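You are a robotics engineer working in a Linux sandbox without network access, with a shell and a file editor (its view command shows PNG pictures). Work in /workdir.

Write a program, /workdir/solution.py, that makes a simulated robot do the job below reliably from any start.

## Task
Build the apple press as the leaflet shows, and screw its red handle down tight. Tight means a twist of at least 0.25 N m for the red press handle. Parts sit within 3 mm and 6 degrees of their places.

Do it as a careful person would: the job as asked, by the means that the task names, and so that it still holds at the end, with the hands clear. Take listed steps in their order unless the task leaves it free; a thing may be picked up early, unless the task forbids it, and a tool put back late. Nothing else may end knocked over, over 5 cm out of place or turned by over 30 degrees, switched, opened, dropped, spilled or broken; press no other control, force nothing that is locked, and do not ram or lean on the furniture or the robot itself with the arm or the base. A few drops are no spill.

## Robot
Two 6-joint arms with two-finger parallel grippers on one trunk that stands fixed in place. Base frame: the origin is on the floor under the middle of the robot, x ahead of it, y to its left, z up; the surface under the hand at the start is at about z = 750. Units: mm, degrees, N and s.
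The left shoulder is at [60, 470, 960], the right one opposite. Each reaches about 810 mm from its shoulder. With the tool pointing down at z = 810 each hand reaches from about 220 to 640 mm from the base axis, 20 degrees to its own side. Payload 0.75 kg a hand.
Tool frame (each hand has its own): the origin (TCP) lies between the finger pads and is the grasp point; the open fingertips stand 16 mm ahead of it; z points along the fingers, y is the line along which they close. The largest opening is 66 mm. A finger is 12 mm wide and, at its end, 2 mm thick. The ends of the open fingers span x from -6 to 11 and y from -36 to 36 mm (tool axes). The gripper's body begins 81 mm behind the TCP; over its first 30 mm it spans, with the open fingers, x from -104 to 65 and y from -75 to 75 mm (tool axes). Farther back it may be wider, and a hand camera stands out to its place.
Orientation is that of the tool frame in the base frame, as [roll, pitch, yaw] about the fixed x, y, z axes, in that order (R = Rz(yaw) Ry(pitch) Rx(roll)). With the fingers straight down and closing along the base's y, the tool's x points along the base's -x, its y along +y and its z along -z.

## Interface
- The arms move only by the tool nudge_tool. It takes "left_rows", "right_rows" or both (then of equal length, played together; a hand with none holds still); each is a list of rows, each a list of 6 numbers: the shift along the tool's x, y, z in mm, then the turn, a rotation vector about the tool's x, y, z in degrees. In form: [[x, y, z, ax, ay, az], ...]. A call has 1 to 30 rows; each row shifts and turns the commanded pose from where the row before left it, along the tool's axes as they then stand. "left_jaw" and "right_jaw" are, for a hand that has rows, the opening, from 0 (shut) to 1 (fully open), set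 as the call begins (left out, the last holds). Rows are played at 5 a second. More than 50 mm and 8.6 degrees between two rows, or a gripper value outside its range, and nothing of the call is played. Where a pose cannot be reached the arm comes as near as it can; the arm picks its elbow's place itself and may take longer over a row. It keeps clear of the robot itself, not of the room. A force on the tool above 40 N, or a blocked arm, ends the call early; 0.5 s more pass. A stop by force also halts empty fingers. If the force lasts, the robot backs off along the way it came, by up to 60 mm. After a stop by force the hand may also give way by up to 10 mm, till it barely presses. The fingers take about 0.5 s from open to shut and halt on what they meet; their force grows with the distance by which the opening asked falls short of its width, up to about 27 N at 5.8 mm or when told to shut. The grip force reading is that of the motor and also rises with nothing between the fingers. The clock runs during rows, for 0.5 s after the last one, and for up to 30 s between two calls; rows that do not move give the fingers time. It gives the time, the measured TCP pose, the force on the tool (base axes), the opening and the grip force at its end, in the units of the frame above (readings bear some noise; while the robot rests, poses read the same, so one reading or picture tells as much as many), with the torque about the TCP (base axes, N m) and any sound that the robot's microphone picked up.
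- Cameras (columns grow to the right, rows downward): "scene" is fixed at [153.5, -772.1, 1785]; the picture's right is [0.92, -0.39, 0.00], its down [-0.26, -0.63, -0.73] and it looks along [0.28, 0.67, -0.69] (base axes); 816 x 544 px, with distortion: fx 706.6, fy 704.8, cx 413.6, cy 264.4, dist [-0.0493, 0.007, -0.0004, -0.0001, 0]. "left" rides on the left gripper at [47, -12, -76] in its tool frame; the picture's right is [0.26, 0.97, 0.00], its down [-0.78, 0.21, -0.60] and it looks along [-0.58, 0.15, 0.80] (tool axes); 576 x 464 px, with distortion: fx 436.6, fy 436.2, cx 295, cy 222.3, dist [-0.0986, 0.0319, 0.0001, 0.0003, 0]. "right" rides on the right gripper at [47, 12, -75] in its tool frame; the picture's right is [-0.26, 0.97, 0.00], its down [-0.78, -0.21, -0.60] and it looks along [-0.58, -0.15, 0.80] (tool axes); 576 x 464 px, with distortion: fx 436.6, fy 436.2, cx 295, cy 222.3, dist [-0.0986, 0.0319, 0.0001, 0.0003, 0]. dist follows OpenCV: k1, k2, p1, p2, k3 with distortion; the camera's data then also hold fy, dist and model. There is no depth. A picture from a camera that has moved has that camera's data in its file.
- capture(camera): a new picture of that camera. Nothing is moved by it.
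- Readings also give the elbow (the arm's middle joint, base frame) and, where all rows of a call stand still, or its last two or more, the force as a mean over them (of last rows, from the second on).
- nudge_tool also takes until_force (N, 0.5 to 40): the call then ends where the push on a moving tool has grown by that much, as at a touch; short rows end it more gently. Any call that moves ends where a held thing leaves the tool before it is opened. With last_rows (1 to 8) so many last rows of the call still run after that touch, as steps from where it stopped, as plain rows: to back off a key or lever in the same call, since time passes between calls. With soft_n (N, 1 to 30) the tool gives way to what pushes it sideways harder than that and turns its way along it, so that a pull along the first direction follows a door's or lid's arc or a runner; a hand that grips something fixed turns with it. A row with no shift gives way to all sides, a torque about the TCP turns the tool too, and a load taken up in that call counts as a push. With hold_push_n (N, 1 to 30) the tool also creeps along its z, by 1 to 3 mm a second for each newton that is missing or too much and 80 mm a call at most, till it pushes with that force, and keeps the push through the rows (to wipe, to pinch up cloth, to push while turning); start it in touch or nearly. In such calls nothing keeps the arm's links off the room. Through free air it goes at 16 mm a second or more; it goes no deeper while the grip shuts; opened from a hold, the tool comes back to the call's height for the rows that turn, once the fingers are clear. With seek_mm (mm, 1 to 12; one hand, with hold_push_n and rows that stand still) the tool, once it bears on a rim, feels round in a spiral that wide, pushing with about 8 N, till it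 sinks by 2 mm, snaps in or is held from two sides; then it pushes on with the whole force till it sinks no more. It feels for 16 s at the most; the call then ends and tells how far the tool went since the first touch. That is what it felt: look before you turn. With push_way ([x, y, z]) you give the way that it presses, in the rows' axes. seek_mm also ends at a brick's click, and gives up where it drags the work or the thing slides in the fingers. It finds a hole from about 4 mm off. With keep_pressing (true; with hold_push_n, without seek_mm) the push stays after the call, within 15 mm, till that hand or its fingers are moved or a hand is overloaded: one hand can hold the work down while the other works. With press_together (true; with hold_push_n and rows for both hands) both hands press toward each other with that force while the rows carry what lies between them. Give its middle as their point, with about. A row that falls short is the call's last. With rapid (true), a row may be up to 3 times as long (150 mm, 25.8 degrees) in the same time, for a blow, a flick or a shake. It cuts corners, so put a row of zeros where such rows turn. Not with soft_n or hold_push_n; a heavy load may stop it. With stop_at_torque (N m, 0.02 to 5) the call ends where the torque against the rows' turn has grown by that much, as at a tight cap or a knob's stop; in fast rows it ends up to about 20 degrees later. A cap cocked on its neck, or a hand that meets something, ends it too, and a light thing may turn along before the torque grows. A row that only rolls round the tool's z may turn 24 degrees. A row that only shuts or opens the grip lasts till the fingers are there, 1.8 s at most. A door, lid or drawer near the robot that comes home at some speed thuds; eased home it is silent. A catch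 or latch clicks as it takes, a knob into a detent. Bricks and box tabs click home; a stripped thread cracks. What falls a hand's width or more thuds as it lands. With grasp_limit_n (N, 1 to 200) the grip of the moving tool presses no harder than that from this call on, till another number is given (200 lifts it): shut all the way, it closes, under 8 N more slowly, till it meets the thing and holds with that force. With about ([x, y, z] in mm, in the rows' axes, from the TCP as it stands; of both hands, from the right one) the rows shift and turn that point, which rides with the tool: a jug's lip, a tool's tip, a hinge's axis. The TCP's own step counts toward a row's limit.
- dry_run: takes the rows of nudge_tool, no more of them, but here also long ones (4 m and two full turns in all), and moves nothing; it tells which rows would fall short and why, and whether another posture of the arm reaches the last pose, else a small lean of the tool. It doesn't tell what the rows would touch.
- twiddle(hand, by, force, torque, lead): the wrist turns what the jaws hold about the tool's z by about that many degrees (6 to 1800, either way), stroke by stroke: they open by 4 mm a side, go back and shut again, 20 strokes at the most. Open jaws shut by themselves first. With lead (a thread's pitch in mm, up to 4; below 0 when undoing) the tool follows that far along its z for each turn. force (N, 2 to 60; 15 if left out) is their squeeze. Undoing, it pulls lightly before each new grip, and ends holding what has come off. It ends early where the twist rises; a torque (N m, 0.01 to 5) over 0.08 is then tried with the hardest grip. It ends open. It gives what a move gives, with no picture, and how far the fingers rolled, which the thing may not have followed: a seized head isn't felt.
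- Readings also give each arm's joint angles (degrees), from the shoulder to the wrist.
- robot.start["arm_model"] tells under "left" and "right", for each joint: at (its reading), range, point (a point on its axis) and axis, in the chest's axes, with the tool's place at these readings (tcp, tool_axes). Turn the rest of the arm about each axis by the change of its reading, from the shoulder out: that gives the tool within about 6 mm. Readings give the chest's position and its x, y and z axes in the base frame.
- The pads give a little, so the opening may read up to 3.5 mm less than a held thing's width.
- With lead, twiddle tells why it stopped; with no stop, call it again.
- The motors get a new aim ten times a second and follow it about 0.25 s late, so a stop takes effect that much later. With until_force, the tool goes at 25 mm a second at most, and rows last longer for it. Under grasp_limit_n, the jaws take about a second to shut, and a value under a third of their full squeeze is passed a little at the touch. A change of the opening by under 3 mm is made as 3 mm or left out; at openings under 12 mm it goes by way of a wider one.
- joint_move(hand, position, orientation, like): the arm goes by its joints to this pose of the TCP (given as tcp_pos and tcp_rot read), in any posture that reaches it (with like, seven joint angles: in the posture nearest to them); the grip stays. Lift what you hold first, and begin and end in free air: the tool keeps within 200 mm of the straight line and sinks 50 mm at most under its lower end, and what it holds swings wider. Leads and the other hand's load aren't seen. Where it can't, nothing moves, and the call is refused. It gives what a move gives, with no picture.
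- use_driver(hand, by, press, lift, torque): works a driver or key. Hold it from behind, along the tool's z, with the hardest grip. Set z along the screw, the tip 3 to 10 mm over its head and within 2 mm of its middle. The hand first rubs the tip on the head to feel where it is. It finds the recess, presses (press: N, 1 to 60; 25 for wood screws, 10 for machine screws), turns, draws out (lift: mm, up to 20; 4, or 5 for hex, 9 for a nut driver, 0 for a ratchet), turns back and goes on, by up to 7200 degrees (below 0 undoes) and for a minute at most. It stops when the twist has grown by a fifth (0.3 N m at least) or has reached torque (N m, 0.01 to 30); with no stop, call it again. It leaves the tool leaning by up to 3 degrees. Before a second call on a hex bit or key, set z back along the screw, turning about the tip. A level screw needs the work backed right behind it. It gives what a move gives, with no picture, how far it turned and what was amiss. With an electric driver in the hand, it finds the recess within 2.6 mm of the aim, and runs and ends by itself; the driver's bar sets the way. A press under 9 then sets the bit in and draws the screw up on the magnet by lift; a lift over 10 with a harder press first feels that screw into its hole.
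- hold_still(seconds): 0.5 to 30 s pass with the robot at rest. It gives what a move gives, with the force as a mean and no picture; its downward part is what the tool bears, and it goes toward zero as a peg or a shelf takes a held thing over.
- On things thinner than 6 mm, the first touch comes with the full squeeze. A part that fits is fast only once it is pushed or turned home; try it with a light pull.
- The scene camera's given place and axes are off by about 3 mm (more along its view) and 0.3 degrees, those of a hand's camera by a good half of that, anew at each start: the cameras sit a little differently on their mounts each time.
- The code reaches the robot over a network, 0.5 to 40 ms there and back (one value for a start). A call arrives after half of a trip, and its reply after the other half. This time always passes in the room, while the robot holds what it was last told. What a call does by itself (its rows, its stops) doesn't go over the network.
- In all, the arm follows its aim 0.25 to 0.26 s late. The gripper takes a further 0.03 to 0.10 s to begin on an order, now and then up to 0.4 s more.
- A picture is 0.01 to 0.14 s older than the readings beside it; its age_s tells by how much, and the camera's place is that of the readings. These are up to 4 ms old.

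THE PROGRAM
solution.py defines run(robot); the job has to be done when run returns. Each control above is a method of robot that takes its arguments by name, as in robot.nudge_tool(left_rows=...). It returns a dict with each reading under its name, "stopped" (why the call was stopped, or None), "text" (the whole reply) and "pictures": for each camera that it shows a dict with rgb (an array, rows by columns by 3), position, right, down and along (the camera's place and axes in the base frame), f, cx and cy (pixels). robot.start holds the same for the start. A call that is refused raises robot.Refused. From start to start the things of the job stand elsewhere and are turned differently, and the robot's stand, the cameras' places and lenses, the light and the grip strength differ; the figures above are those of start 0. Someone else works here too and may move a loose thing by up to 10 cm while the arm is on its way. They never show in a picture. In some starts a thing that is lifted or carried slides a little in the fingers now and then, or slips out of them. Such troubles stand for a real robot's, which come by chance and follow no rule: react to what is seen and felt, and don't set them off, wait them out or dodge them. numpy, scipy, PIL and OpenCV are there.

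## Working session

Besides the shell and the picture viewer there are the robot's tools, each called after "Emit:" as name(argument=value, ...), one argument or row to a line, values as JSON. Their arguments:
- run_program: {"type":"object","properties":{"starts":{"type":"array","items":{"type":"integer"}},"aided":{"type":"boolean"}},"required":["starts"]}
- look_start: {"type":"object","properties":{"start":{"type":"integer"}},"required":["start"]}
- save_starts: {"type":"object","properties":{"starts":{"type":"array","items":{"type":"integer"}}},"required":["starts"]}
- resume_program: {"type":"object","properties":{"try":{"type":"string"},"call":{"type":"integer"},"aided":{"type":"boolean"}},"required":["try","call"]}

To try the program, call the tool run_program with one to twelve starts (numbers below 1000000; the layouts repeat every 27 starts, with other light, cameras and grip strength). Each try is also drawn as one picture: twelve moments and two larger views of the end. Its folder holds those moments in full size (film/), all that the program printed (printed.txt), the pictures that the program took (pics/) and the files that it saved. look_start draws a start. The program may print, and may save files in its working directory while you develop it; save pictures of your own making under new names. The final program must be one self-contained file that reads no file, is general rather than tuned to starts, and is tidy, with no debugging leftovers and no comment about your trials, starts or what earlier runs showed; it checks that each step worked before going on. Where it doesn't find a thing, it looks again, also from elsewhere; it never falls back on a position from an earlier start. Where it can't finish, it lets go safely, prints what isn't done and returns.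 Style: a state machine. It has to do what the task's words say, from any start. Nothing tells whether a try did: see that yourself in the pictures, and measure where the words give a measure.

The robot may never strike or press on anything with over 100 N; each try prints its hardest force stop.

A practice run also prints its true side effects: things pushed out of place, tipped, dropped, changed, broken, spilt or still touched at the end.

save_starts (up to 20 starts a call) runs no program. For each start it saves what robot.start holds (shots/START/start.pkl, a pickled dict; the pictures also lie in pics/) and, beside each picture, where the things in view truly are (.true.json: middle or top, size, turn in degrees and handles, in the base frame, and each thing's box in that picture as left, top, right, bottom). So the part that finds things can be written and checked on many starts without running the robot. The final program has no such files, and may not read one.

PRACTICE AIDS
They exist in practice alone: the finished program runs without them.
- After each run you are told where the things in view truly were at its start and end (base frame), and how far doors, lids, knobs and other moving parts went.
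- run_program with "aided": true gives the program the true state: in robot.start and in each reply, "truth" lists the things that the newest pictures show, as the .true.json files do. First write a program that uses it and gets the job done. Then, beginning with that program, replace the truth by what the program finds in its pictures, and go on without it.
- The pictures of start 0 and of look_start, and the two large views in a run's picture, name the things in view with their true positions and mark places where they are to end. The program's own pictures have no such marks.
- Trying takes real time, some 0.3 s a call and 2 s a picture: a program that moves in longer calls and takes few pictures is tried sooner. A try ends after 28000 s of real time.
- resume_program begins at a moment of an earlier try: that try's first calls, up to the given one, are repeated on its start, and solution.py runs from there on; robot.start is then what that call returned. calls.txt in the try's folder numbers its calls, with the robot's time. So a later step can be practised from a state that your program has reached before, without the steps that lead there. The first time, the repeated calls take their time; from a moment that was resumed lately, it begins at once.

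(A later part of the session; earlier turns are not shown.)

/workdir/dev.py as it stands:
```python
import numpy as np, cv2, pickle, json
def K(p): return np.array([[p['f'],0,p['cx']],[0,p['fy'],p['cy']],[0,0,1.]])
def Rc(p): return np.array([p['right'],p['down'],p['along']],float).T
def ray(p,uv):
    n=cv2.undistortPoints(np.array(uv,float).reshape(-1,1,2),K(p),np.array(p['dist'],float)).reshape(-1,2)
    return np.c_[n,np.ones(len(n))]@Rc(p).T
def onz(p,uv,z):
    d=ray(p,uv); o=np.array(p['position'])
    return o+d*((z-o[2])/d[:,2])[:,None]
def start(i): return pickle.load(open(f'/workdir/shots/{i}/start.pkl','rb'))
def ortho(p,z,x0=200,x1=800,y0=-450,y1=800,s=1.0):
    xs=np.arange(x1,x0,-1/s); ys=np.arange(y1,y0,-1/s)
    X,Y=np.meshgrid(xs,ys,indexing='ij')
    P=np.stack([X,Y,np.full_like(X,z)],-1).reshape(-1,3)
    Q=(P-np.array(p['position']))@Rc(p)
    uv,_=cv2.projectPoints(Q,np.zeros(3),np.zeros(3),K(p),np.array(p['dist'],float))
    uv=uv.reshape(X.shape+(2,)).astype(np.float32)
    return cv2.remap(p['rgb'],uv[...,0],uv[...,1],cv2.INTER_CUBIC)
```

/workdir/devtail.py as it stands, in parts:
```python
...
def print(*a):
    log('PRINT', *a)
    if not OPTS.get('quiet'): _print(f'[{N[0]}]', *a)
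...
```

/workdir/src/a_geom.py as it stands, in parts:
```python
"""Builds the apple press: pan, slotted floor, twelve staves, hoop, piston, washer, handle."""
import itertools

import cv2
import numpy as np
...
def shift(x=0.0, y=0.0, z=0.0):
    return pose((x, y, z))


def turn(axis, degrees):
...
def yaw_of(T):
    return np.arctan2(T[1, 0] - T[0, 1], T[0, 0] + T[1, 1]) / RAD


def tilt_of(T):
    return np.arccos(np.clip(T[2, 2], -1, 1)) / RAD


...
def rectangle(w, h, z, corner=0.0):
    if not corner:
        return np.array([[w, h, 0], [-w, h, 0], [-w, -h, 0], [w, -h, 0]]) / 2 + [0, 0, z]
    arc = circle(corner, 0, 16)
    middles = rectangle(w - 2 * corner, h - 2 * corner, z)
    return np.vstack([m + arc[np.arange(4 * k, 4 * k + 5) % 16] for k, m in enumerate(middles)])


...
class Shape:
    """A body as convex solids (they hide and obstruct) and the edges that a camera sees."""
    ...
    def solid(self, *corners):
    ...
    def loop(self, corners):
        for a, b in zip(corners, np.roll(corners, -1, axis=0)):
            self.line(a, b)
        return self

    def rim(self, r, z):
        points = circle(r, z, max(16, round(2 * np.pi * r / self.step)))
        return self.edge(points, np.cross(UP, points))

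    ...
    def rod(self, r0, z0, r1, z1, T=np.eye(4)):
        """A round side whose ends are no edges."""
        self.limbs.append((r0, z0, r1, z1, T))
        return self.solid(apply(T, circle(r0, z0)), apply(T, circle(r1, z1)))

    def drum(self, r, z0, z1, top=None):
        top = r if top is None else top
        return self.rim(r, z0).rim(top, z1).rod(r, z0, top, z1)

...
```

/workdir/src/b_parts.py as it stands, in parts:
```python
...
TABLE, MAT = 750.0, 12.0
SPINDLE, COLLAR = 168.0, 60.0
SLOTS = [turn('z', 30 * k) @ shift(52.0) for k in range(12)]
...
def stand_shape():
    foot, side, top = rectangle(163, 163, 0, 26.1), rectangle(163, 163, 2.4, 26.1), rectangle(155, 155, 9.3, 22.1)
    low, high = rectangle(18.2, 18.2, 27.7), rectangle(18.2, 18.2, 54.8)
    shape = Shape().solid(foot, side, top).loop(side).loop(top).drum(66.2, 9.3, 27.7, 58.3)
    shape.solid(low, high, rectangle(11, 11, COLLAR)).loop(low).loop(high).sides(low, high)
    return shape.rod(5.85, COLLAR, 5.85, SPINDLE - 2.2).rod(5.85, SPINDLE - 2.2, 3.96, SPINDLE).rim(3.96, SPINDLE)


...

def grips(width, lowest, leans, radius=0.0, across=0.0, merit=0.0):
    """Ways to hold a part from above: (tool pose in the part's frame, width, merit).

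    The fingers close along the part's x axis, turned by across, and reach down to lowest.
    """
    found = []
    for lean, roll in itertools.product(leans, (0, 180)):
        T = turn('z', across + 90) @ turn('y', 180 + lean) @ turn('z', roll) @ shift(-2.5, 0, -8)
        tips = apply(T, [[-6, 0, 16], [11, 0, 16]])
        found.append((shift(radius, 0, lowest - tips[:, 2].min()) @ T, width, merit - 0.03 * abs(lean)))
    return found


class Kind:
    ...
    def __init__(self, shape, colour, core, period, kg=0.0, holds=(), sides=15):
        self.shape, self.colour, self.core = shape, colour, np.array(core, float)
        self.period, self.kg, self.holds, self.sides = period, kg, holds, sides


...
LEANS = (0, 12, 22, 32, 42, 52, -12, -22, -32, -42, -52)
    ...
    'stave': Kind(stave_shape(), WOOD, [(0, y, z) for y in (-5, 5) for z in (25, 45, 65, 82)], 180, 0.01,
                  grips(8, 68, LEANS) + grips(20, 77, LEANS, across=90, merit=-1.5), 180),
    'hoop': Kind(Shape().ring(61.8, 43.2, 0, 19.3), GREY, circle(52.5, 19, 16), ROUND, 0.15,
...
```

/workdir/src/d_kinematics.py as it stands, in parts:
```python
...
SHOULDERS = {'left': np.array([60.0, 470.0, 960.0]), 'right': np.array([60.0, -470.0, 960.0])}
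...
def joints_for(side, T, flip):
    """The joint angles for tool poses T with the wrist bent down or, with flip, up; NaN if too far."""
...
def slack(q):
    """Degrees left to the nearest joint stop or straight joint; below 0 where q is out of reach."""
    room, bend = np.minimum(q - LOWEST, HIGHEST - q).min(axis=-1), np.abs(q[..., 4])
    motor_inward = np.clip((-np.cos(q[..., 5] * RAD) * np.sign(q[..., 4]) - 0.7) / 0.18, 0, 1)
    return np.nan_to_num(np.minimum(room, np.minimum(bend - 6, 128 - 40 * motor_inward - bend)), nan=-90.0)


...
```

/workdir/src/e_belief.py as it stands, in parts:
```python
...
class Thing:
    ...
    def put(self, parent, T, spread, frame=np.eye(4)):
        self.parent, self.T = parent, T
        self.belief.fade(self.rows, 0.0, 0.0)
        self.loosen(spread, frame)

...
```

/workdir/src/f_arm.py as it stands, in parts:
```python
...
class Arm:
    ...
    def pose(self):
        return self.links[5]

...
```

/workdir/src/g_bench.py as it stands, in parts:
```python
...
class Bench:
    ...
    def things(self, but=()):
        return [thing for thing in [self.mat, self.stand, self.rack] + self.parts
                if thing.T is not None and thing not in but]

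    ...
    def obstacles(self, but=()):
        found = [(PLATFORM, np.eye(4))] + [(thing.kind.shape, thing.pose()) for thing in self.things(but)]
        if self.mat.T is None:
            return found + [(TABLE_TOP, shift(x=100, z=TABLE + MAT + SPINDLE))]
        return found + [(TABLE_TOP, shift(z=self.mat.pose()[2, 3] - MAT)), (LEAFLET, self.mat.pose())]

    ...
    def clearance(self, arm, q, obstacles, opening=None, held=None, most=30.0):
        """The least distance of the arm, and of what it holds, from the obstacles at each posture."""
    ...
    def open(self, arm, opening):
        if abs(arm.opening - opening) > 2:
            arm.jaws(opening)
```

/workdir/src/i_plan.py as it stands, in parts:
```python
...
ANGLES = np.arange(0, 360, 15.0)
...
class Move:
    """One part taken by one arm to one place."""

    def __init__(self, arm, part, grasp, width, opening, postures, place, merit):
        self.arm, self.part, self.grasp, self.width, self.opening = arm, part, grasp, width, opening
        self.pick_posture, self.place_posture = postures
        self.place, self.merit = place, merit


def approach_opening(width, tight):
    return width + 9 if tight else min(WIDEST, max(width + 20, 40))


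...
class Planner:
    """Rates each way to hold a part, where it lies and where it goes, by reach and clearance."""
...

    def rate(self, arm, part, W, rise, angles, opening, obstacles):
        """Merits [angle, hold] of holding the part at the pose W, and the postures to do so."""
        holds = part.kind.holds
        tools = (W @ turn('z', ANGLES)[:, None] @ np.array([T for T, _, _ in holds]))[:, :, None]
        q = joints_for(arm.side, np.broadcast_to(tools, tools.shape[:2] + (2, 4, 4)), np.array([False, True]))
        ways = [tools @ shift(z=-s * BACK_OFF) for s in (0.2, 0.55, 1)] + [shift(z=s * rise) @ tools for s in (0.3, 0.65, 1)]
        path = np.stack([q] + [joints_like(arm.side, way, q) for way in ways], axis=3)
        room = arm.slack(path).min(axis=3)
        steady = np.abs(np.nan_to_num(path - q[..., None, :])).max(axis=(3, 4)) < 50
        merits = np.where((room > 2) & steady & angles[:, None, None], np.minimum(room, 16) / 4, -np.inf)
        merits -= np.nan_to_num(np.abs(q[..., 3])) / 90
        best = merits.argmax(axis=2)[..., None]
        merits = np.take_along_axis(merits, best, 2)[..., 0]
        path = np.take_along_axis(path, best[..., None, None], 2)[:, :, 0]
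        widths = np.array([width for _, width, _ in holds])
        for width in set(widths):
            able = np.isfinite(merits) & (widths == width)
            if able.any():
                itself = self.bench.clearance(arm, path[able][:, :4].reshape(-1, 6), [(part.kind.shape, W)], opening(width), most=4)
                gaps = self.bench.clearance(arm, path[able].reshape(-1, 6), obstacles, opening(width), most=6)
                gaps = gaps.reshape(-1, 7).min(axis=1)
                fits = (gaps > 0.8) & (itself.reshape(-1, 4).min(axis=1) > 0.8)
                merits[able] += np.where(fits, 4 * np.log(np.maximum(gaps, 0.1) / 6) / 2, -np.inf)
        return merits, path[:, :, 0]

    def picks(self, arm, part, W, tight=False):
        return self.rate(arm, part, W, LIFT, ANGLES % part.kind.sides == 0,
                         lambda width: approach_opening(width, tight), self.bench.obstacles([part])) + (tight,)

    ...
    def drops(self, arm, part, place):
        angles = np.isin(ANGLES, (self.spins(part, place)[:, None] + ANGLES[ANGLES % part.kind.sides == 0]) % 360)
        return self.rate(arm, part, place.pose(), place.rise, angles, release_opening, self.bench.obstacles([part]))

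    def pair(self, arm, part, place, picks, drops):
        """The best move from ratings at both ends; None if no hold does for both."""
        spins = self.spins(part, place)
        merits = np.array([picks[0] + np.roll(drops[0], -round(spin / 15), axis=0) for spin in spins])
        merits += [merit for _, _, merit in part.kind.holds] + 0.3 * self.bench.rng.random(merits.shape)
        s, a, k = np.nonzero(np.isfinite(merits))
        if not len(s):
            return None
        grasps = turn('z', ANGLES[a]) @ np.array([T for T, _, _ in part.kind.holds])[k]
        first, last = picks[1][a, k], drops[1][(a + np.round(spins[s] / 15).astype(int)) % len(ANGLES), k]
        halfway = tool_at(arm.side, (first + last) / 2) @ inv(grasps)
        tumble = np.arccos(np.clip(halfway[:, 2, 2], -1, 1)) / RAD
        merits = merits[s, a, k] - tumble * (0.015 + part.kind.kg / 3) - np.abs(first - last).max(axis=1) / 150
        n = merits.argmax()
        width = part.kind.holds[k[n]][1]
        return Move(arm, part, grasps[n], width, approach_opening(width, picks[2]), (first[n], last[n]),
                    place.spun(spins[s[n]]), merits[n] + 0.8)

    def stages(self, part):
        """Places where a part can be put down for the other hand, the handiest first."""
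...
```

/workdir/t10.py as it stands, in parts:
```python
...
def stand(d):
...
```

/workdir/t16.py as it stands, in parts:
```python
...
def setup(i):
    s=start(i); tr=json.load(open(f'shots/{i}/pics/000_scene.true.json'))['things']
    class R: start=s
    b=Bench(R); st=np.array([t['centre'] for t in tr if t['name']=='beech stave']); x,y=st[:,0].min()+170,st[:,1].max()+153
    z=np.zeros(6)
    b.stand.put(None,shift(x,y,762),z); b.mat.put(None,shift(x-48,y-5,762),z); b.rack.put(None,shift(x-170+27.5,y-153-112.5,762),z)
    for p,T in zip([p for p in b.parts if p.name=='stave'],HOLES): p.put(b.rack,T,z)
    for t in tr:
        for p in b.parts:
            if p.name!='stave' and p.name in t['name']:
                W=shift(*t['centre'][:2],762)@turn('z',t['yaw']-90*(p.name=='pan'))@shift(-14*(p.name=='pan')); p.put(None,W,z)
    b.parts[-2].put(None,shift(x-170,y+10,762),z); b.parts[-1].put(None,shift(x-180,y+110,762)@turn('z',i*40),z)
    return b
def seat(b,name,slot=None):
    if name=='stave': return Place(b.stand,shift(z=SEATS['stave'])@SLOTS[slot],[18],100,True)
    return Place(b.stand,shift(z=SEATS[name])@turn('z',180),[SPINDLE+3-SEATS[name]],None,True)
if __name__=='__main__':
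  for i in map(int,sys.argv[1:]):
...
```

View /workdir/v/a.png

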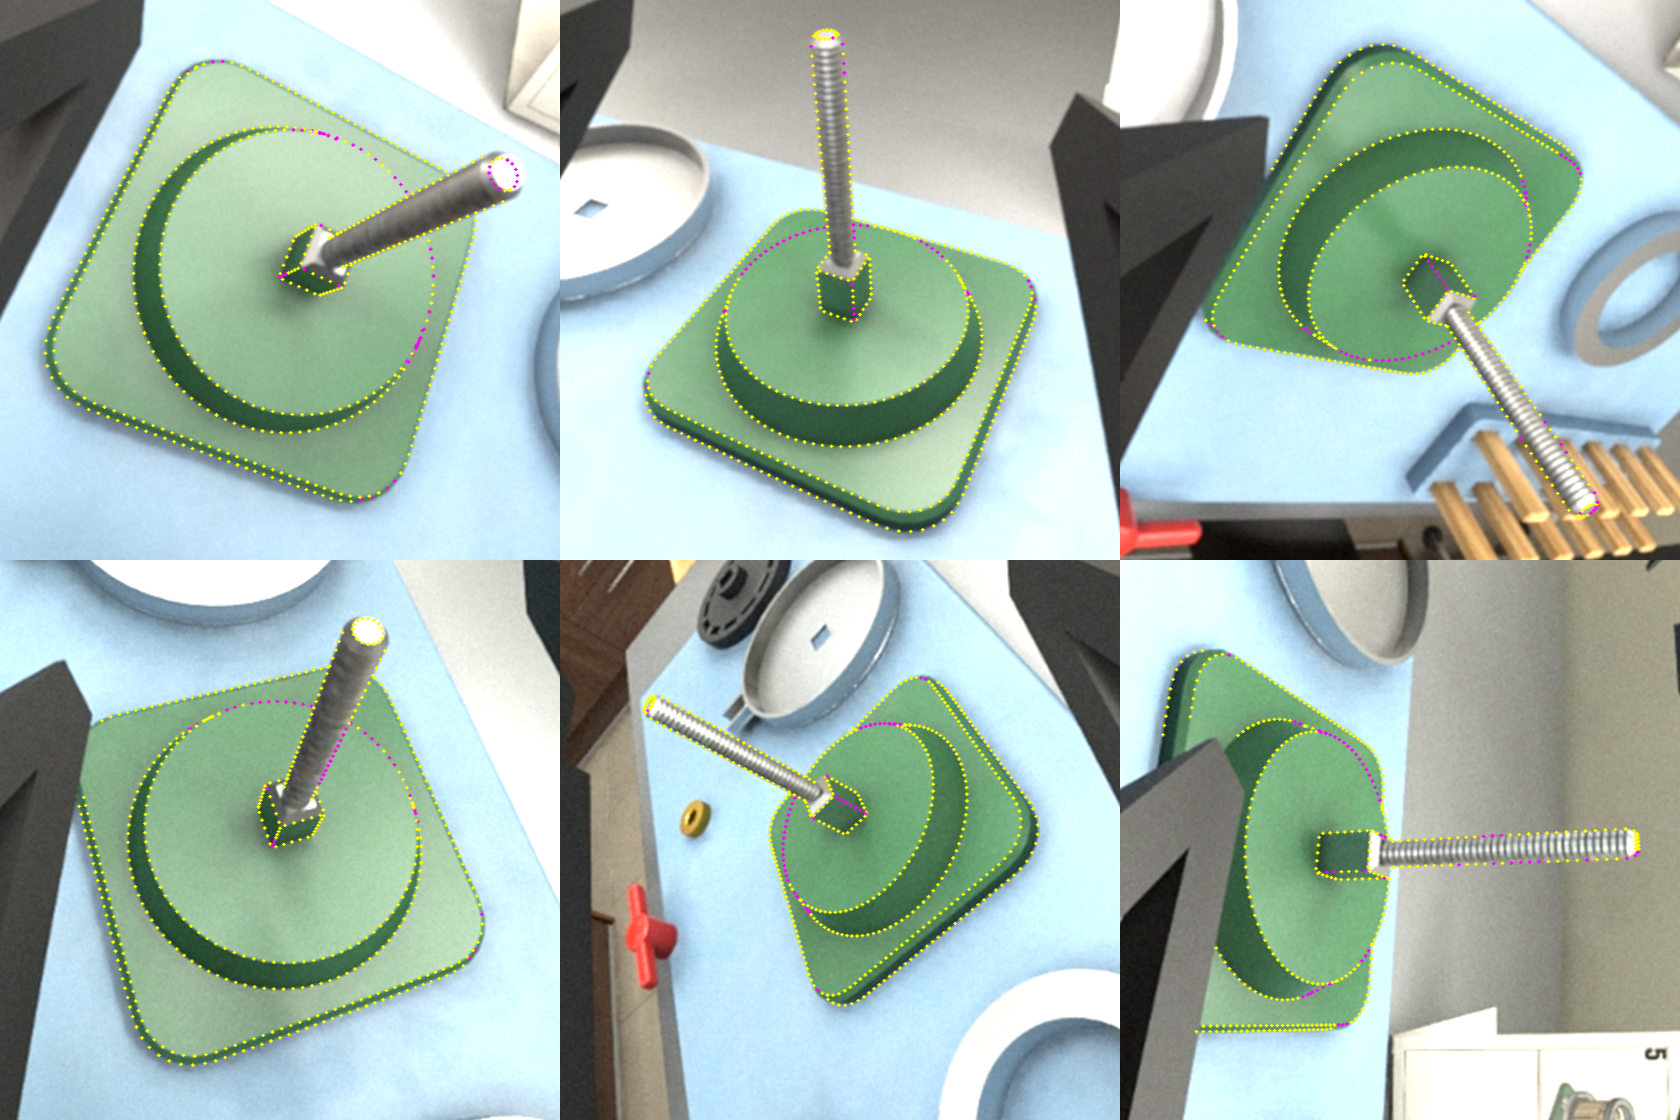

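```bash
cd /workdir; cat > ed.py <<'E'
import glob
def rep(prefix, *pairs):
    f = glob.glob(f'/workdir/src/{prefix}*.py')[0] if not prefix.endswith('.py') else '/workdir/' + prefix
    s = open(f).read()
    for a, b in zip(pairs[::2], pairs[1::2]):
        assert s.count(a) == 1, (prefix, s.count(a), a[:80])
        s = s.replace(a, b)
    open(f, 'w').write(s)
E
python3 - <<'E'
from ed import rep
rep('b_', "SPINDLE, COLLAR = 168.0, 60.0", "SPINDLE, COLLAR = 170.6, 62.3",
"""    foot, side, top = rectangle(163, 163, 0, 26.1), rectangle(163, 163, 2.4, 26.1), rectangle(155, 155, 9.3, 22.1)
    low, high = rectangle(18.2, 18.2, 27.7), rectangle(18.2, 18.2, 54.8)
    shape = Shape().solid(foot, side, top).loop(side).loop(top).drum(66.2, 9.3, 27.7, 58.3)
""", """    foot, top = rectangle(162, 162, 0.8, 25.2), rectangle(155.7, 155.7, 11.2, 22.7)
    low, high = rectangle(18.2, 18.2, 30), rectangle(18.2, 18.2, 57.3)
    shape = Shape().solid(foot, top).loop(foot).loop(top).drum(66.3, 11.2, 30, 58.3)
""",
"shape.rod(5.85, COLLAR, 5.85, SPINDLE - 2.2).rod(5.85, SPINDLE - 2.2, 3.96, SPINDLE).rim(3.96, SPINDLE)",
"shape.rod(5.8, COLLAR, 5.8, SPINDLE - 2.2).rod(5.8, SPINDLE - 2.2, 3.85, SPINDLE).rim(3.85, SPINDLE)",
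'''def grips(width, lowest, leans, radius=0.0, across=0.0, merit=0.0):
    """Ways to hold a part from above: (tool pose in the part's frame, width, merit).

    The fingers close along the part's x axis, turned by across, and reach down to lowest.
    """''', '''# A way to hold a part: the tool's pose in the part's frame, the width between the fingers,
# how good it is, and how high over its place the part has to be let go.
Hold = namedtuple('Hold', 'T width merit drop')


def grips(width, lowest, leans, radius=0.0, across=0.0, merit=0.0, drop=0.0):
    """Holds from above. The fingers close along the part's x axis, turned by across, and reach down to lowest."""''',
"found.append((shift(radius, 0, lowest - tips[:, 2].min()) @ T, width, merit - 0.03 * abs(lean)))",
"found.append(Hold(shift(radius, 0, lowest - tips[:, 2].min()) @ T, width, merit - 0.03 * abs(lean), drop))",
"grips(20, 77, LEANS, across=90, merit=-1.5), 180)", "grips(20, 77, LEANS, across=90, merit=-2.5, drop=9), 180)")
rep('a_', "import itertools\n", "import itertools\nfrom collections import namedtuple\n")
rep('i_', '''    def __init__(self, arm, part, grasp, width, opening, postures, place, merit):
        self.arm, self.part, self.grasp, self.width, self.opening = arm, part, grasp, width, opening
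''', '''    def __init__(self, arm, part, hold, opening, postures, place, merit):
        self.arm, self.part, self.opening = arm, part, opening
        self.grasp, self.width, self.drop = hold.T, hold.width, hold.drop
''',
'''    def rate(self, arm, part, W, rise, angles, opening, obstacles):
        """Merits [angle, hold] of holding the part at the pose W, and the postures to do so."""
        holds = part.kind.holds
        tools = (W @ turn('z', ANGLES)[:, None] @ np.array([T for T, _, _ in holds]))[:, :, None]
''', '''    def rate(self, arm, part, W, rise, angles, opening, obstacles, dropping=False):
        """Merits [angle, hold] of holding the part at the pose W, and the postures to do so."""
        holds = part.kind.holds
        grasps = np.array([shift(z=hold.drop * dropping) @ hold.T for hold in holds])
        tools = (W @ turn('z', ANGLES)[:, None] @ grasps)[:, :, None]
''',
"widths = np.array([width for _, width, _ in holds])", "widths = np.array([hold.width for hold in holds])",
"release_opening, self.bench.obstacles([part]))", "release_opening, self.bench.obstacles([part]), True)",
"[merit for _, _, merit in part.kind.holds]", "[hold.merit for hold in part.kind.holds]",
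"np.array([T for T, _, _ in part.kind.holds])[k]", "np.array([hold.T for hold in part.kind.holds])[k]",
'''        width = part.kind.holds[k[n]][1]
        return Move(arm, part, grasps[n], width, approach_opening(width, picks[2]), (first[n], last[n]),
''', '''        hold = part.kind.holds[k[n]]._replace(T=grasps[n])
        return Move(arm, part, hold, approach_opening(hold.width, picks[2]), (first[n], last[n]),
''')
rep('t16.py', "    z=np.zeros(6)\n", "    z=np.zeros(6)\n", "[18],100,True)", "[19],102,True)")
E
time (python3 t16.py 3 15 21 6 9 > /tmp/o1 & python3 t16.py 11 16 17 20 22 > /tmp/o2; wait); cat /tmp/o1 /tmp/o2
```

```text
3 [483.  80.] pa42:5.9 fl46:6.2 ste32:3.8 ste32:0.1 st32:5.1 st32:4.4 st42:4.5 R>st0:3.9 st22:6.4 R>st0:5.1 st12:7.5 R>st0:5.1 st12:7.6 R>st0:4.7 st12:7.2 st52:3.2 R>st0:4.4 st12:6.9 R>st0:4.1 st12:6.5 R>ho0:1.9 ho22:5.6 R>pi0:4.9 pi22:7.4 wa12:4.4 ha12:7.6 56
15 [583. 131.] L>pa12:0.3 pa42:2.5 fl46:5.9 ste42:2.7 !!stave !!stave st42:3.5 st32:4.9 st42:3.9 st42:3.7 R>st0:4.1 st22:6.6 R>st0:3.3 st22:5.9 R>st0:3.9 st22:6.4 R>st0:3.1 st22:5.6 R>st0:0.4 ste22:2.8 R>ho22:-0.6 ho22:5.4 R>pi0:4.6 pi32:7.0 wa22:3.8 ha22:6.8 54
21 [583. 131.] !!pan fl46:6.0 ste42:2.7 !!stave !!stave st42:3.4 st32:4.8 st42:4.0 st42:3.7 R>st0:4.0 st22:6.5 R>st0:3.5 st22:5.9 R>st0:4.0 st22:6.4 R>st0:3.1 st22:5.4 R>st0:0.5 ste22:3.0 R>ho22:-1.7 ho22:5.5 R>pi12:4.6 pi32:7.1 wa22:3.9 ha22:6.5 45
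6 [533. 181.] pa52:5.8 fl46:6.0 ste22:3.8 st42:2.9 st32:4.9 st22:5.9 st12:7.3 st22:5.8 st32:5.3 st42:3.9 st42:2.9 R>st12:5.7 st0:8.9 R>st12:5.6 st0:8.1 R>st22:4.8 st0:7.3 !!hoop R>pi0:5.6 pi12:8.2 wa12:4.3 ha12:7.6 50
9 [533. 181.] L>pa0:1.2 pa42:3.6 fl46:5.8 ste22:3.8 st42:2.8 st32:4.9 st12:6.0 st12:7.4 st22:5.7 st32:5.2 st42:4.0 st42:2.9 R>st0:5.7 st0:8.2 R>st12:5.6 st0:7.9 R>st12:4.8 st0:7.3 !!hoop pi52:2.6 wa12:4.4 ha12:7.6 46
11 [533.  80.] pa42:1.5 fl46:5.8 ste42:2.6 R>st0:-5.5 ste32:-2.9 st52:3.3 st42:3.4 st42:3.9 st42:3.0 R>st0:4.0 st22:6.4 R>st0:4.0 st22:6.6 R>st0:3.5 st22:6.0 R>st0:4.0 st22:6.5 R>st0:3.1 st22:5.5 R>st0:1.9 st22:4.5 R>ho0:1.9 ho22:4.3 R>pi0:4.6 pi42:7.1 wa22:3.9 ha22:6.6 49
16 [533.  80.] pa52:6.0 fl46:5.7 ste42:2.6 R>st0:-5.5 ste32:-3.0 st52:3.3 st42:3.3 st42:3.8 st42:3.0 R>st0:4.0 st22:6.5 R>st0:4.2 st22:6.6 R>st0:3.5 st22:6.0 R>st0:3.9 st22:6.4 R>st0:3.1 st22:5.4 R>st0:2.0 st22:4.6 R>ho0:1.7 ho22:4.4 R>pi0:4.6 pi32:7.1 wa22:3.9 ha22:6.7 47
17 [533.  80.] L>pa0:-0.2 pa42:2.4 fl46:5.8 ste42:2.6 R>st0:-5.4 ste32:-2.9 st52:3.4 st42:3.3 st42:3.9 st42:2.8 R>st0:3.9 st22:6.4 R>st0:4.2 st22:6.6 R>st0:3.4 st22:6.0 R>st0:3.9 st22:6.3 R>st0:3.1 st22:5.6 R>st0:2.1 st22:4.5 R>ho12:1.1 ho22:4.3 R>pi0:4.5 pi42:7.2 wa22:3.9 ha22:4.9 56
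20 [533. 130.] pa52:6.0 fl46:5.7 ste32:3.8 ste32:0.5 st42:4.4 st32:4.4 st22:6.5 st42:2.7 R>st0:5.0 st12:7.6 st42:3.6 R>st0:4.7 st12:7.1 R>st0:5.1 st12:7.5 R>st0:4.4 st12:6.7 R>st0:4.2 st12:6.5 R>ho22:0.8 ho22:3.3 R>pi12:4.8 pi22:7.4 wa12:4.3 ha12:7.4 45
22 [533.  80.] pa42:5.6 fl46:5.9 ste42:2.6 R>st0:-5.5 ste32:-3.0 st52:3.3 st42:3.3 st42:3.8 st42:3.0 R>st0:4.0 st22:6.5 R>st0:4.2 st22:6.6 R>st0:3.5 st22:6.0 R>st0:3.9 st22:6.4 R>st0:3.1 st22:5.4 R>st0:2.0 st22:4.6 R>ho0:1.8 ho22:4.3 R>pi0:4.6 pi32:7.1 wa22:3.9 ha22:6.0 45
real	4m13.443s
user	8m12.864s
sys	0m3.923s
```

```bash
cd /workdir; python3 - <<'E'
from ed import rep
rep('d_', "[(x, y, -98, 24) for x in (-22, 0, 22) for y in (-60, -36, -12, 12, 36, 60)]", "[(x, y, -98 - 6 * (abs(y) < 20), 24) for x in (-22, 0, 22) for y in (-60, -36, -12, 12, 36, 60)]")
E
cat > t21.py <<'E'
from t16 import *
def fin(m): return int(np.isfinite(m).sum()), round(float(m.max()),1)
def upto(i,n):
    b=setup(i); order=sorted(range(12),key=lambda k:-norm((b.stand.T@SLOTS[k])[:2,3]-SHOULDERS['left'][:2]))
    for p in b.parts[:n]:
        s=seat(b,p.name,order.pop(0) if p.name=='stave' else None); p.put(s.parent,s.T,np.zeros(6)); p.seated=True
    p=b.parts[n]
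    return b,Planner(b),p,seat(b,p.name,order.pop(0) if p.name=='stave' else None)
if __name__=='__main__':
  for i,n in ((15,3),(15,4),(11,3),(21,0),(6,14),(9,14)):
    b,pl,p,s=upto(i,n); d=pl.drops(b.left,p,s)[0]
    print(i,p.name,'at',p.pose()[:2,3].round(),'stand',b.stand.T[:2,3],'drops',fin(d),'pick L',fin(pl.picks(b.left,p,p.pose())[0]),'R',fin(pl.picks(b.right,p,p.pose())[0]))
    print('   drop holds',[(int(ANGLES[a]),int(p.kind.holds[k].width),round(180-tilt_of(p.kind.holds[k].T)),round(d[a,k],1)) for a,k in zip(*np.nonzero(np.isfinite(d)))][:14])
    if p.name!='stave':
        for st in pl.stages(p): print('   stage',st.pose()[:3,3].round(),'R drop',fin(pl.drops(b.right,p,st)[0]),'L drop',fin(pl.drops(b.left,p,st)[0]),'L pick',fin(pl.picks(b.left,p,st.pose())[0]))
        print('   others',[(q.name,q.pose()[:2,3].round().tolist()) for q in b.parts if q.name!='stave'])
E
python3 t21.py
```

```text
15 stave at [ 468. -247.] stand [583. 131.] drops (0, -inf) pick L (0, -inf) R (66, 4.0)
   drop holds []
15 stave at [ 413. -202.] stand [583. 131.] drops (0, -inf) pick L (0, -inf) R (68, 4.0)
   drop holds []
11 stave at [ 418. -298.] stand [533.  80.] drops (2, -2.9) pick L (0, -inf) R (70, 4.0)
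   drop holds [(0, 20, 32, np.float64(-2.9)), (180, 20, 32, np.float64(-2.9))]
21 pan at [675. 360.] stand [583. 131.] drops (42, 3.4) pick L (172, 4.0) R (0, -inf)
   drop holds [(30, 3, 42, np.float64(-0.6)), (30, 3, 42, np.float64(2.1)), (45, 3, 42, np.float64(-2.6)), (45, 3, 42, np.float64(-0.1)), (60, 3, 42, np.float64(-1.3)), (60, 3, 42, np.float64(1.2)), (75, 3, 42, np.float64(-0.1)), (75, 3, 42, np.float64(2.7)), (75, 3, 52, np.float64(3.1)), (90, 3, 42, np.float64(-1.1)), (90, 3, 42, np.float64(1.8)), (195, 3, 52, np.float64(0.9)), (195, 3, 52, np.float64(0.9)), (210, 3, 42, np.float64(2.7))]
   others [('pan', [675.0, 360.0]), ('floor', [463.0, 475.0]), ('hoop', [587.0, -38.0]), ('piston', [630.0, -263.0]), ('washer', [413.0, 141.0]), ('handle', [403.0, 241.0])]
6 hoop at [568.   0.] stand [533. 181.] drops (92, 4.0) pick L (7, 0.7) R (17, 0.9)
   drop holds [(0, 18, 0, np.float64(4.0)), (0, 18, 0, np.float64(4.0)), (0, 18, 12, np.float64(3.9)), (0, 18, 12, np.float64(3.9)), (0, 18, 22, np.float64(2.4)), (0, 18, 12, np.float64(3.9)), (0, 18, 12, np.float64(3.9)), (0, 18, 22, np.float64(3.7)), (15, 18, 0, np.float64(4.0)), (15, 18, 0, np.float64(4.0)), (15, 18, 12, np.float64(2.6)), (15, 18, 12, np.float64(0.4)), (15, 18, 12, np.float64(3.9)), (15, 18, 12, np.float64(3.9))]
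   stage [390. -17. 780.] R drop (115, 1.8) L drop (90, 1.8) L pick (174, 1.8)
   stage [390. -62. 780.] R drop (146, 1.8) L drop (62, 1.7) L pick (142, 1.8)
   stage [ 390. -107.  780.] R drop (172, 1.8) L drop (14, 1.0) L pick (78, 1.7)
   stage [522.  -7. 762.] R drop (22, 1.3) L drop (6, 0.7) L pick (31, 1.6)
   stage [567.  -7. 762.] R drop (1, -1.5) L drop (0, -inf) L pick (7, 0.7)
   stage [582. -52. 762.] R drop (1, -1.5) L drop (0, -inf) L pick (0, -inf)
   others [('pan', [533.0, 181.0]), ('floor', [533.0, 181.0]), ('hoop', [568.0, 0.0]), ('piston', [513.0, -153.0]), ('washer', [363.0, 191.0]), ('handle', [353.0, 291.0])]
9 hoop at [568.   0.] stand [533. 181.] drops (92, 4.0) pick L (7, 0.7) R (9, 0.9)
   drop holds [(0, 18, 0, np.float64(4.0)), (0, 18, 0, np.float64(4.0)), (0, 18, 12, np.float64(3.9)), (0, 18, 12, np.float64(3.9)), (0, 18, 22, np.float64(2.4)), (0, 18, 12, np.float64(3.9)), (0, 18, 12, np.float64(3.9)), (0, 18, 22, np.float64(3.7)), (15, 18, 0, np.float64(4.0)), (15, 18, 0, np.float64(4.0)), (15, 18, 12, np.float64(2.6)), (15, 18, 12, np.float64(0.4)), (15, 18, 12, np.float64(3.9)), (15, 18, 12, np.float64(3.9))]
   stage [390. -17. 780.] R drop (113, 1.8) L drop (90, 1.8) L pick (174, 1.8)
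   stage [390. -62. 780.] R drop (146, 1.8) L drop (62, 1.7) L pick (142, 1.8)
   stage [ 390. -107.  780.] R drop (172, 1.8) L drop (14, 1.0) L pick (78, 1.7)
   stage [522.  -7. 762.] R drop (20, 1.3) L drop (6, 0.7) L pick (31, 1.6)
   stage [567.  -7. 762.] R drop (1, -1.5) L drop (0, -inf) L pick (7, 0.7)
   stage [507. 338. 762.] R drop (0, -inf) L drop (120, 1.8) L pick (223, 1.8)
   others [('pan', [533.0, 181.0]), ('floor', [533.0, 181.0]), ('hoop', [568.0, 0.0]), ('piston', [504.0, -136.0]), ('washer', [363.0, 191.0]), ('handle', [353.0, 291.0])]
```

```bash
cd /workdir; cat > t22.py <<'E'
from t21 import *
def leans(p,m):
    out={}
    for a,k in zip(*np.nonzero(np.isfinite(m))):
        h=p.kind.holds[k]; out.setdefault(int(k),[]).append(int(ANGLES[a]))
    return ' '.join(f"{LEANS[k//2%11]}{'ab'[k%2]}:{v[0]}-{v[-1]}({len(v)})" for k,v in out.items())
b,pl,p,s=upto(6,14)
print('pick R',leans(p,pl.picks(b.right,p,p.pose())[0])); print('pick L',leans(p,pl.picks(b.left,p,p.pose())[0])); print('seat',leans(p,pl.drops(b.left,p,s)[0]))
for st in pl.stages(p)[:4]: print(st.pose()[:3,3],'\n R drop',leans(p,pl.drops(b.right,p,st)[0]),'\n L drop',leans(p,pl.drops(b.left,p,st)[0]),'\n L pick',leans(p,pl.picks(b.left,p,st.pose())[0]))
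b,pl,p,s=upto(21,0)
print('PAN pick L',leans(p,pl.picks(b.left,p,p.pose())[0]), yaw_of(p.pose())); print('seat',leans(p,pl.drops(b.left,p,s)[0])); print(len(pl.stages(p)))
b,pl,p,s=upto(15,3)
for k,h in enumerate(p.kind.holds):
  for a in (0,180):
    if h.width==20:
        T=s.pose()@turn('z',a)@shift(z=h.drop)@h.T; q=joints_for('left',T,False)
        if slack(q)>0: print(LEANS[k//2%11],a,q.round(),[(getattr(t,'name'),b.clearance(b.left,q[None],[(t.kind.shape,t.pose())],25)[0].round(1)) for t in b.things([p]) if b.clearance(b.left,q[None],[(t.kind.shape,t.pose())],25)[0]<6])
E
python3 t22.py
```

```text
pick R -32a:0-345(3) -32b:0-345(3) -42a:0-345(2) 42b:210-255(4) 32b:225-270(4) 32a:240-240(1)
pick L 32a:195-195(1) 32b:195-195(1) 42b:195-195(1) -32a:300-315(2) -42a:315-330(2)
seat 0a:0-345(10) 0b:0-345(10) 12a:0-345(12) 12b:0-345(12) 22a:0-345(12) -12a:0-345(12) -12b:0-345(12) -22b:0-345(12)
[390.5 -17.  780. ] 
 R drop 0a:0-345(17) 0b:0-345(16) -12a:0-345(14) -12b:0-345(14) -22b:0-345(12) 12a:75-300(15) 12b:75-285(15) 22a:75-270(12) 
 L drop 12a:0-165(11) 12b:0-165(12) 22a:0-150(11) 0b:45-195(11) 0a:60-210(11) -12a:90-255(12) -12b:90-255(11) -22b:105-270(11) 
 L pick 12a:0-165(11) 12b:0-165(12) 22a:0-150(11) 22b:0-345(12) 32b:0-345(11) 42b:0-345(10) 32a:15-75(5) 42a:30-60(2) 0b:45-195(11) 52a:45-60(2) 0a:60-210(11) -12a:90-255(12) -12b:90-255(11) -22a:105-270(12) -22b:105-270(11) -32a:120-270(11) -42a:120-270(10) -32b:150-195(4) -42b:165-195(3) -52b:180-195(2)
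[390.5 -62.  780. ] 
 R drop 0a:0-345(23) 0b:0-345(23) -12a:0-345(18) -12b:0-345(19) -22b:0-345(12) 12a:30-330(20) 12b:30-285(18) 22a:45-285(13) 
 L drop 22a:0-120(9) 12a:30-135(8) 12b:30-135(8) 0a:75-165(7) 0b:75-165(7) -12a:105-210(8) -12b:120-225(7) -22b:120-240(8) 
 L pick 22a:0-120(9) 22b:0-120(9) 32a:0-75(6) 32b:0-120(9) 42b:0-345(10) 42a:15-60(4) 12a:30-135(8) 12b:30-135(8) 52a:45-60(2) 0a:75-165(7) 0b:75-165(7) -12a:105-210(8) -12b:120-195(6) -22a:120-240(9) -22b:120-240(8) -32a:120-255(10) -32b:120-195(6) -42a:135-255(9) -42b:150-210(5) -52b:180-195(2)
[ 390.5 -107.   780. ] 
 R drop 0a:0-345(23) 0b:0-345(23) 12a:0-345(24) 12b:0-300(21) -12a:0-345(22) -12b:0-345(23) -22b:0-345(18) 22a:15-315(18) 
 L drop 22a:45-105(5) 12a:75-90(2) -22b:135-195(5) -12b:150-165(2) 
 L pick 42a:0-60(5) 42b:0-105(8) 32a:15-75(5) 32b:15-105(7) 22b:30-90(5) 22a:45-105(5) 52a:60-60(1) 12a:75-75(1) -22a:135-210(6) -22b:135-195(5) -32a:135-225(7) -32b:135-210(6) -42a:135-240(8) -42b:135-210(6) -12b:150-165(2) -52b:195-195(1)
[521.8  -7.2 762. ] 
 R drop 22a:120-165(3) 12a:150-180(3) 12b:165-210(4) -12a:240-285(4) -12b:240-300(5) -22b:240-270(3) 
 L drop 12a:105-105(1) 22a:105-105(1) -12a:165-165(1) -22b:195-225(3) 
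 L pick 32a:90-105(2) 32b:90-105(2) 42b:90-105(2) 12a:105-105(1) 22a:105-105(1) 22b:105-105(1) -12a:165-165(1) -22a:165-225(5) -32a:180-240(5) -22b:195-225(3) -32b:210-240(3) -42a:210-255(4) -42b:210-210(1)
PAN pick L 32a:60-180(9) 32b:60-180(9) 42a:60-180(7) 42b:60-180(9) 52b:60-165(7) 22a:75-180(8) 22b:75-195(9) 12b:90-210(9) 12a:105-210(8) 0a:120-240(9) 0b:120-240(9) -12a:150-270(9) -12b:150-270(9) -22a:165-285(9) -22b:165-285(9) -32a:165-300(10) -32b:180-300(9) -42a:180-300(9) -42b:180-300(6) -52a:180-300(9) -9.0
seat -42a:30-330(6) -42b:30-330(6) -52b:75-330(2) 52a:195-315(5) 52b:195-330(5) 42a:210-315(8) 42b:210-330(9) -52a:330-330(1)
0
32 0 [ -30.   51.   45.  -18.   57. -144.] [('stave', np.float64(0.9))]
32 0 [-30.  53.  42. -18.  58.  35.] [('stand', np.float64(4.9)), ('stave', np.float64(1.0))]
42 0 [ -29.   46.   60.  -32.   41. -131.] [('stand', np.float64(3.5)), ('stave', np.float64(0.3))]
42 0 [-29.  46.  58. -31.  42.  48.] [('stand', np.float64(3.8)), ('stave', np.float64(-0.1))]
52 0 [ -27.   43.   70.  -54.   32. -109.] [('stand', np.float64(5.5)), ('stave', np.float64(0.5))]
52 0 [-27.  43.  69. -53.  32.  70.] [('stand', np.float64(-3.6)), ('stave', np.float64(0.1))]
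-32 180 [-30.  53.  42. -18.  58.  35.] [('stand', np.float64(4.9)), ('stave', np.float64(1.0))]
-32 180 [ -30.   51.   45.  -18.   57. -144.] [('stave', np.float64(0.9))]
-42 180 [-29.  46.  58. -31.  42.  48.] [('stand', np.float64(3.8)), ('stave', np.float64(-0.1))]
-42 180 [ -29.   46.   60.  -32.   41. -131.] [('stand', np.float64(3.5)), ('stave', np.float64(0.3))]
-52 180 [-27.  43.  69. -53.  32.  70.] [('stand', np.float64(-3.6)), ('stave', np.float64(0.1))]
-52 180 [ -27.   43.   70.  -54.   32. -109.] [('stand', np.float64(5.5)), ('stave', np.float64(0.5))]
```

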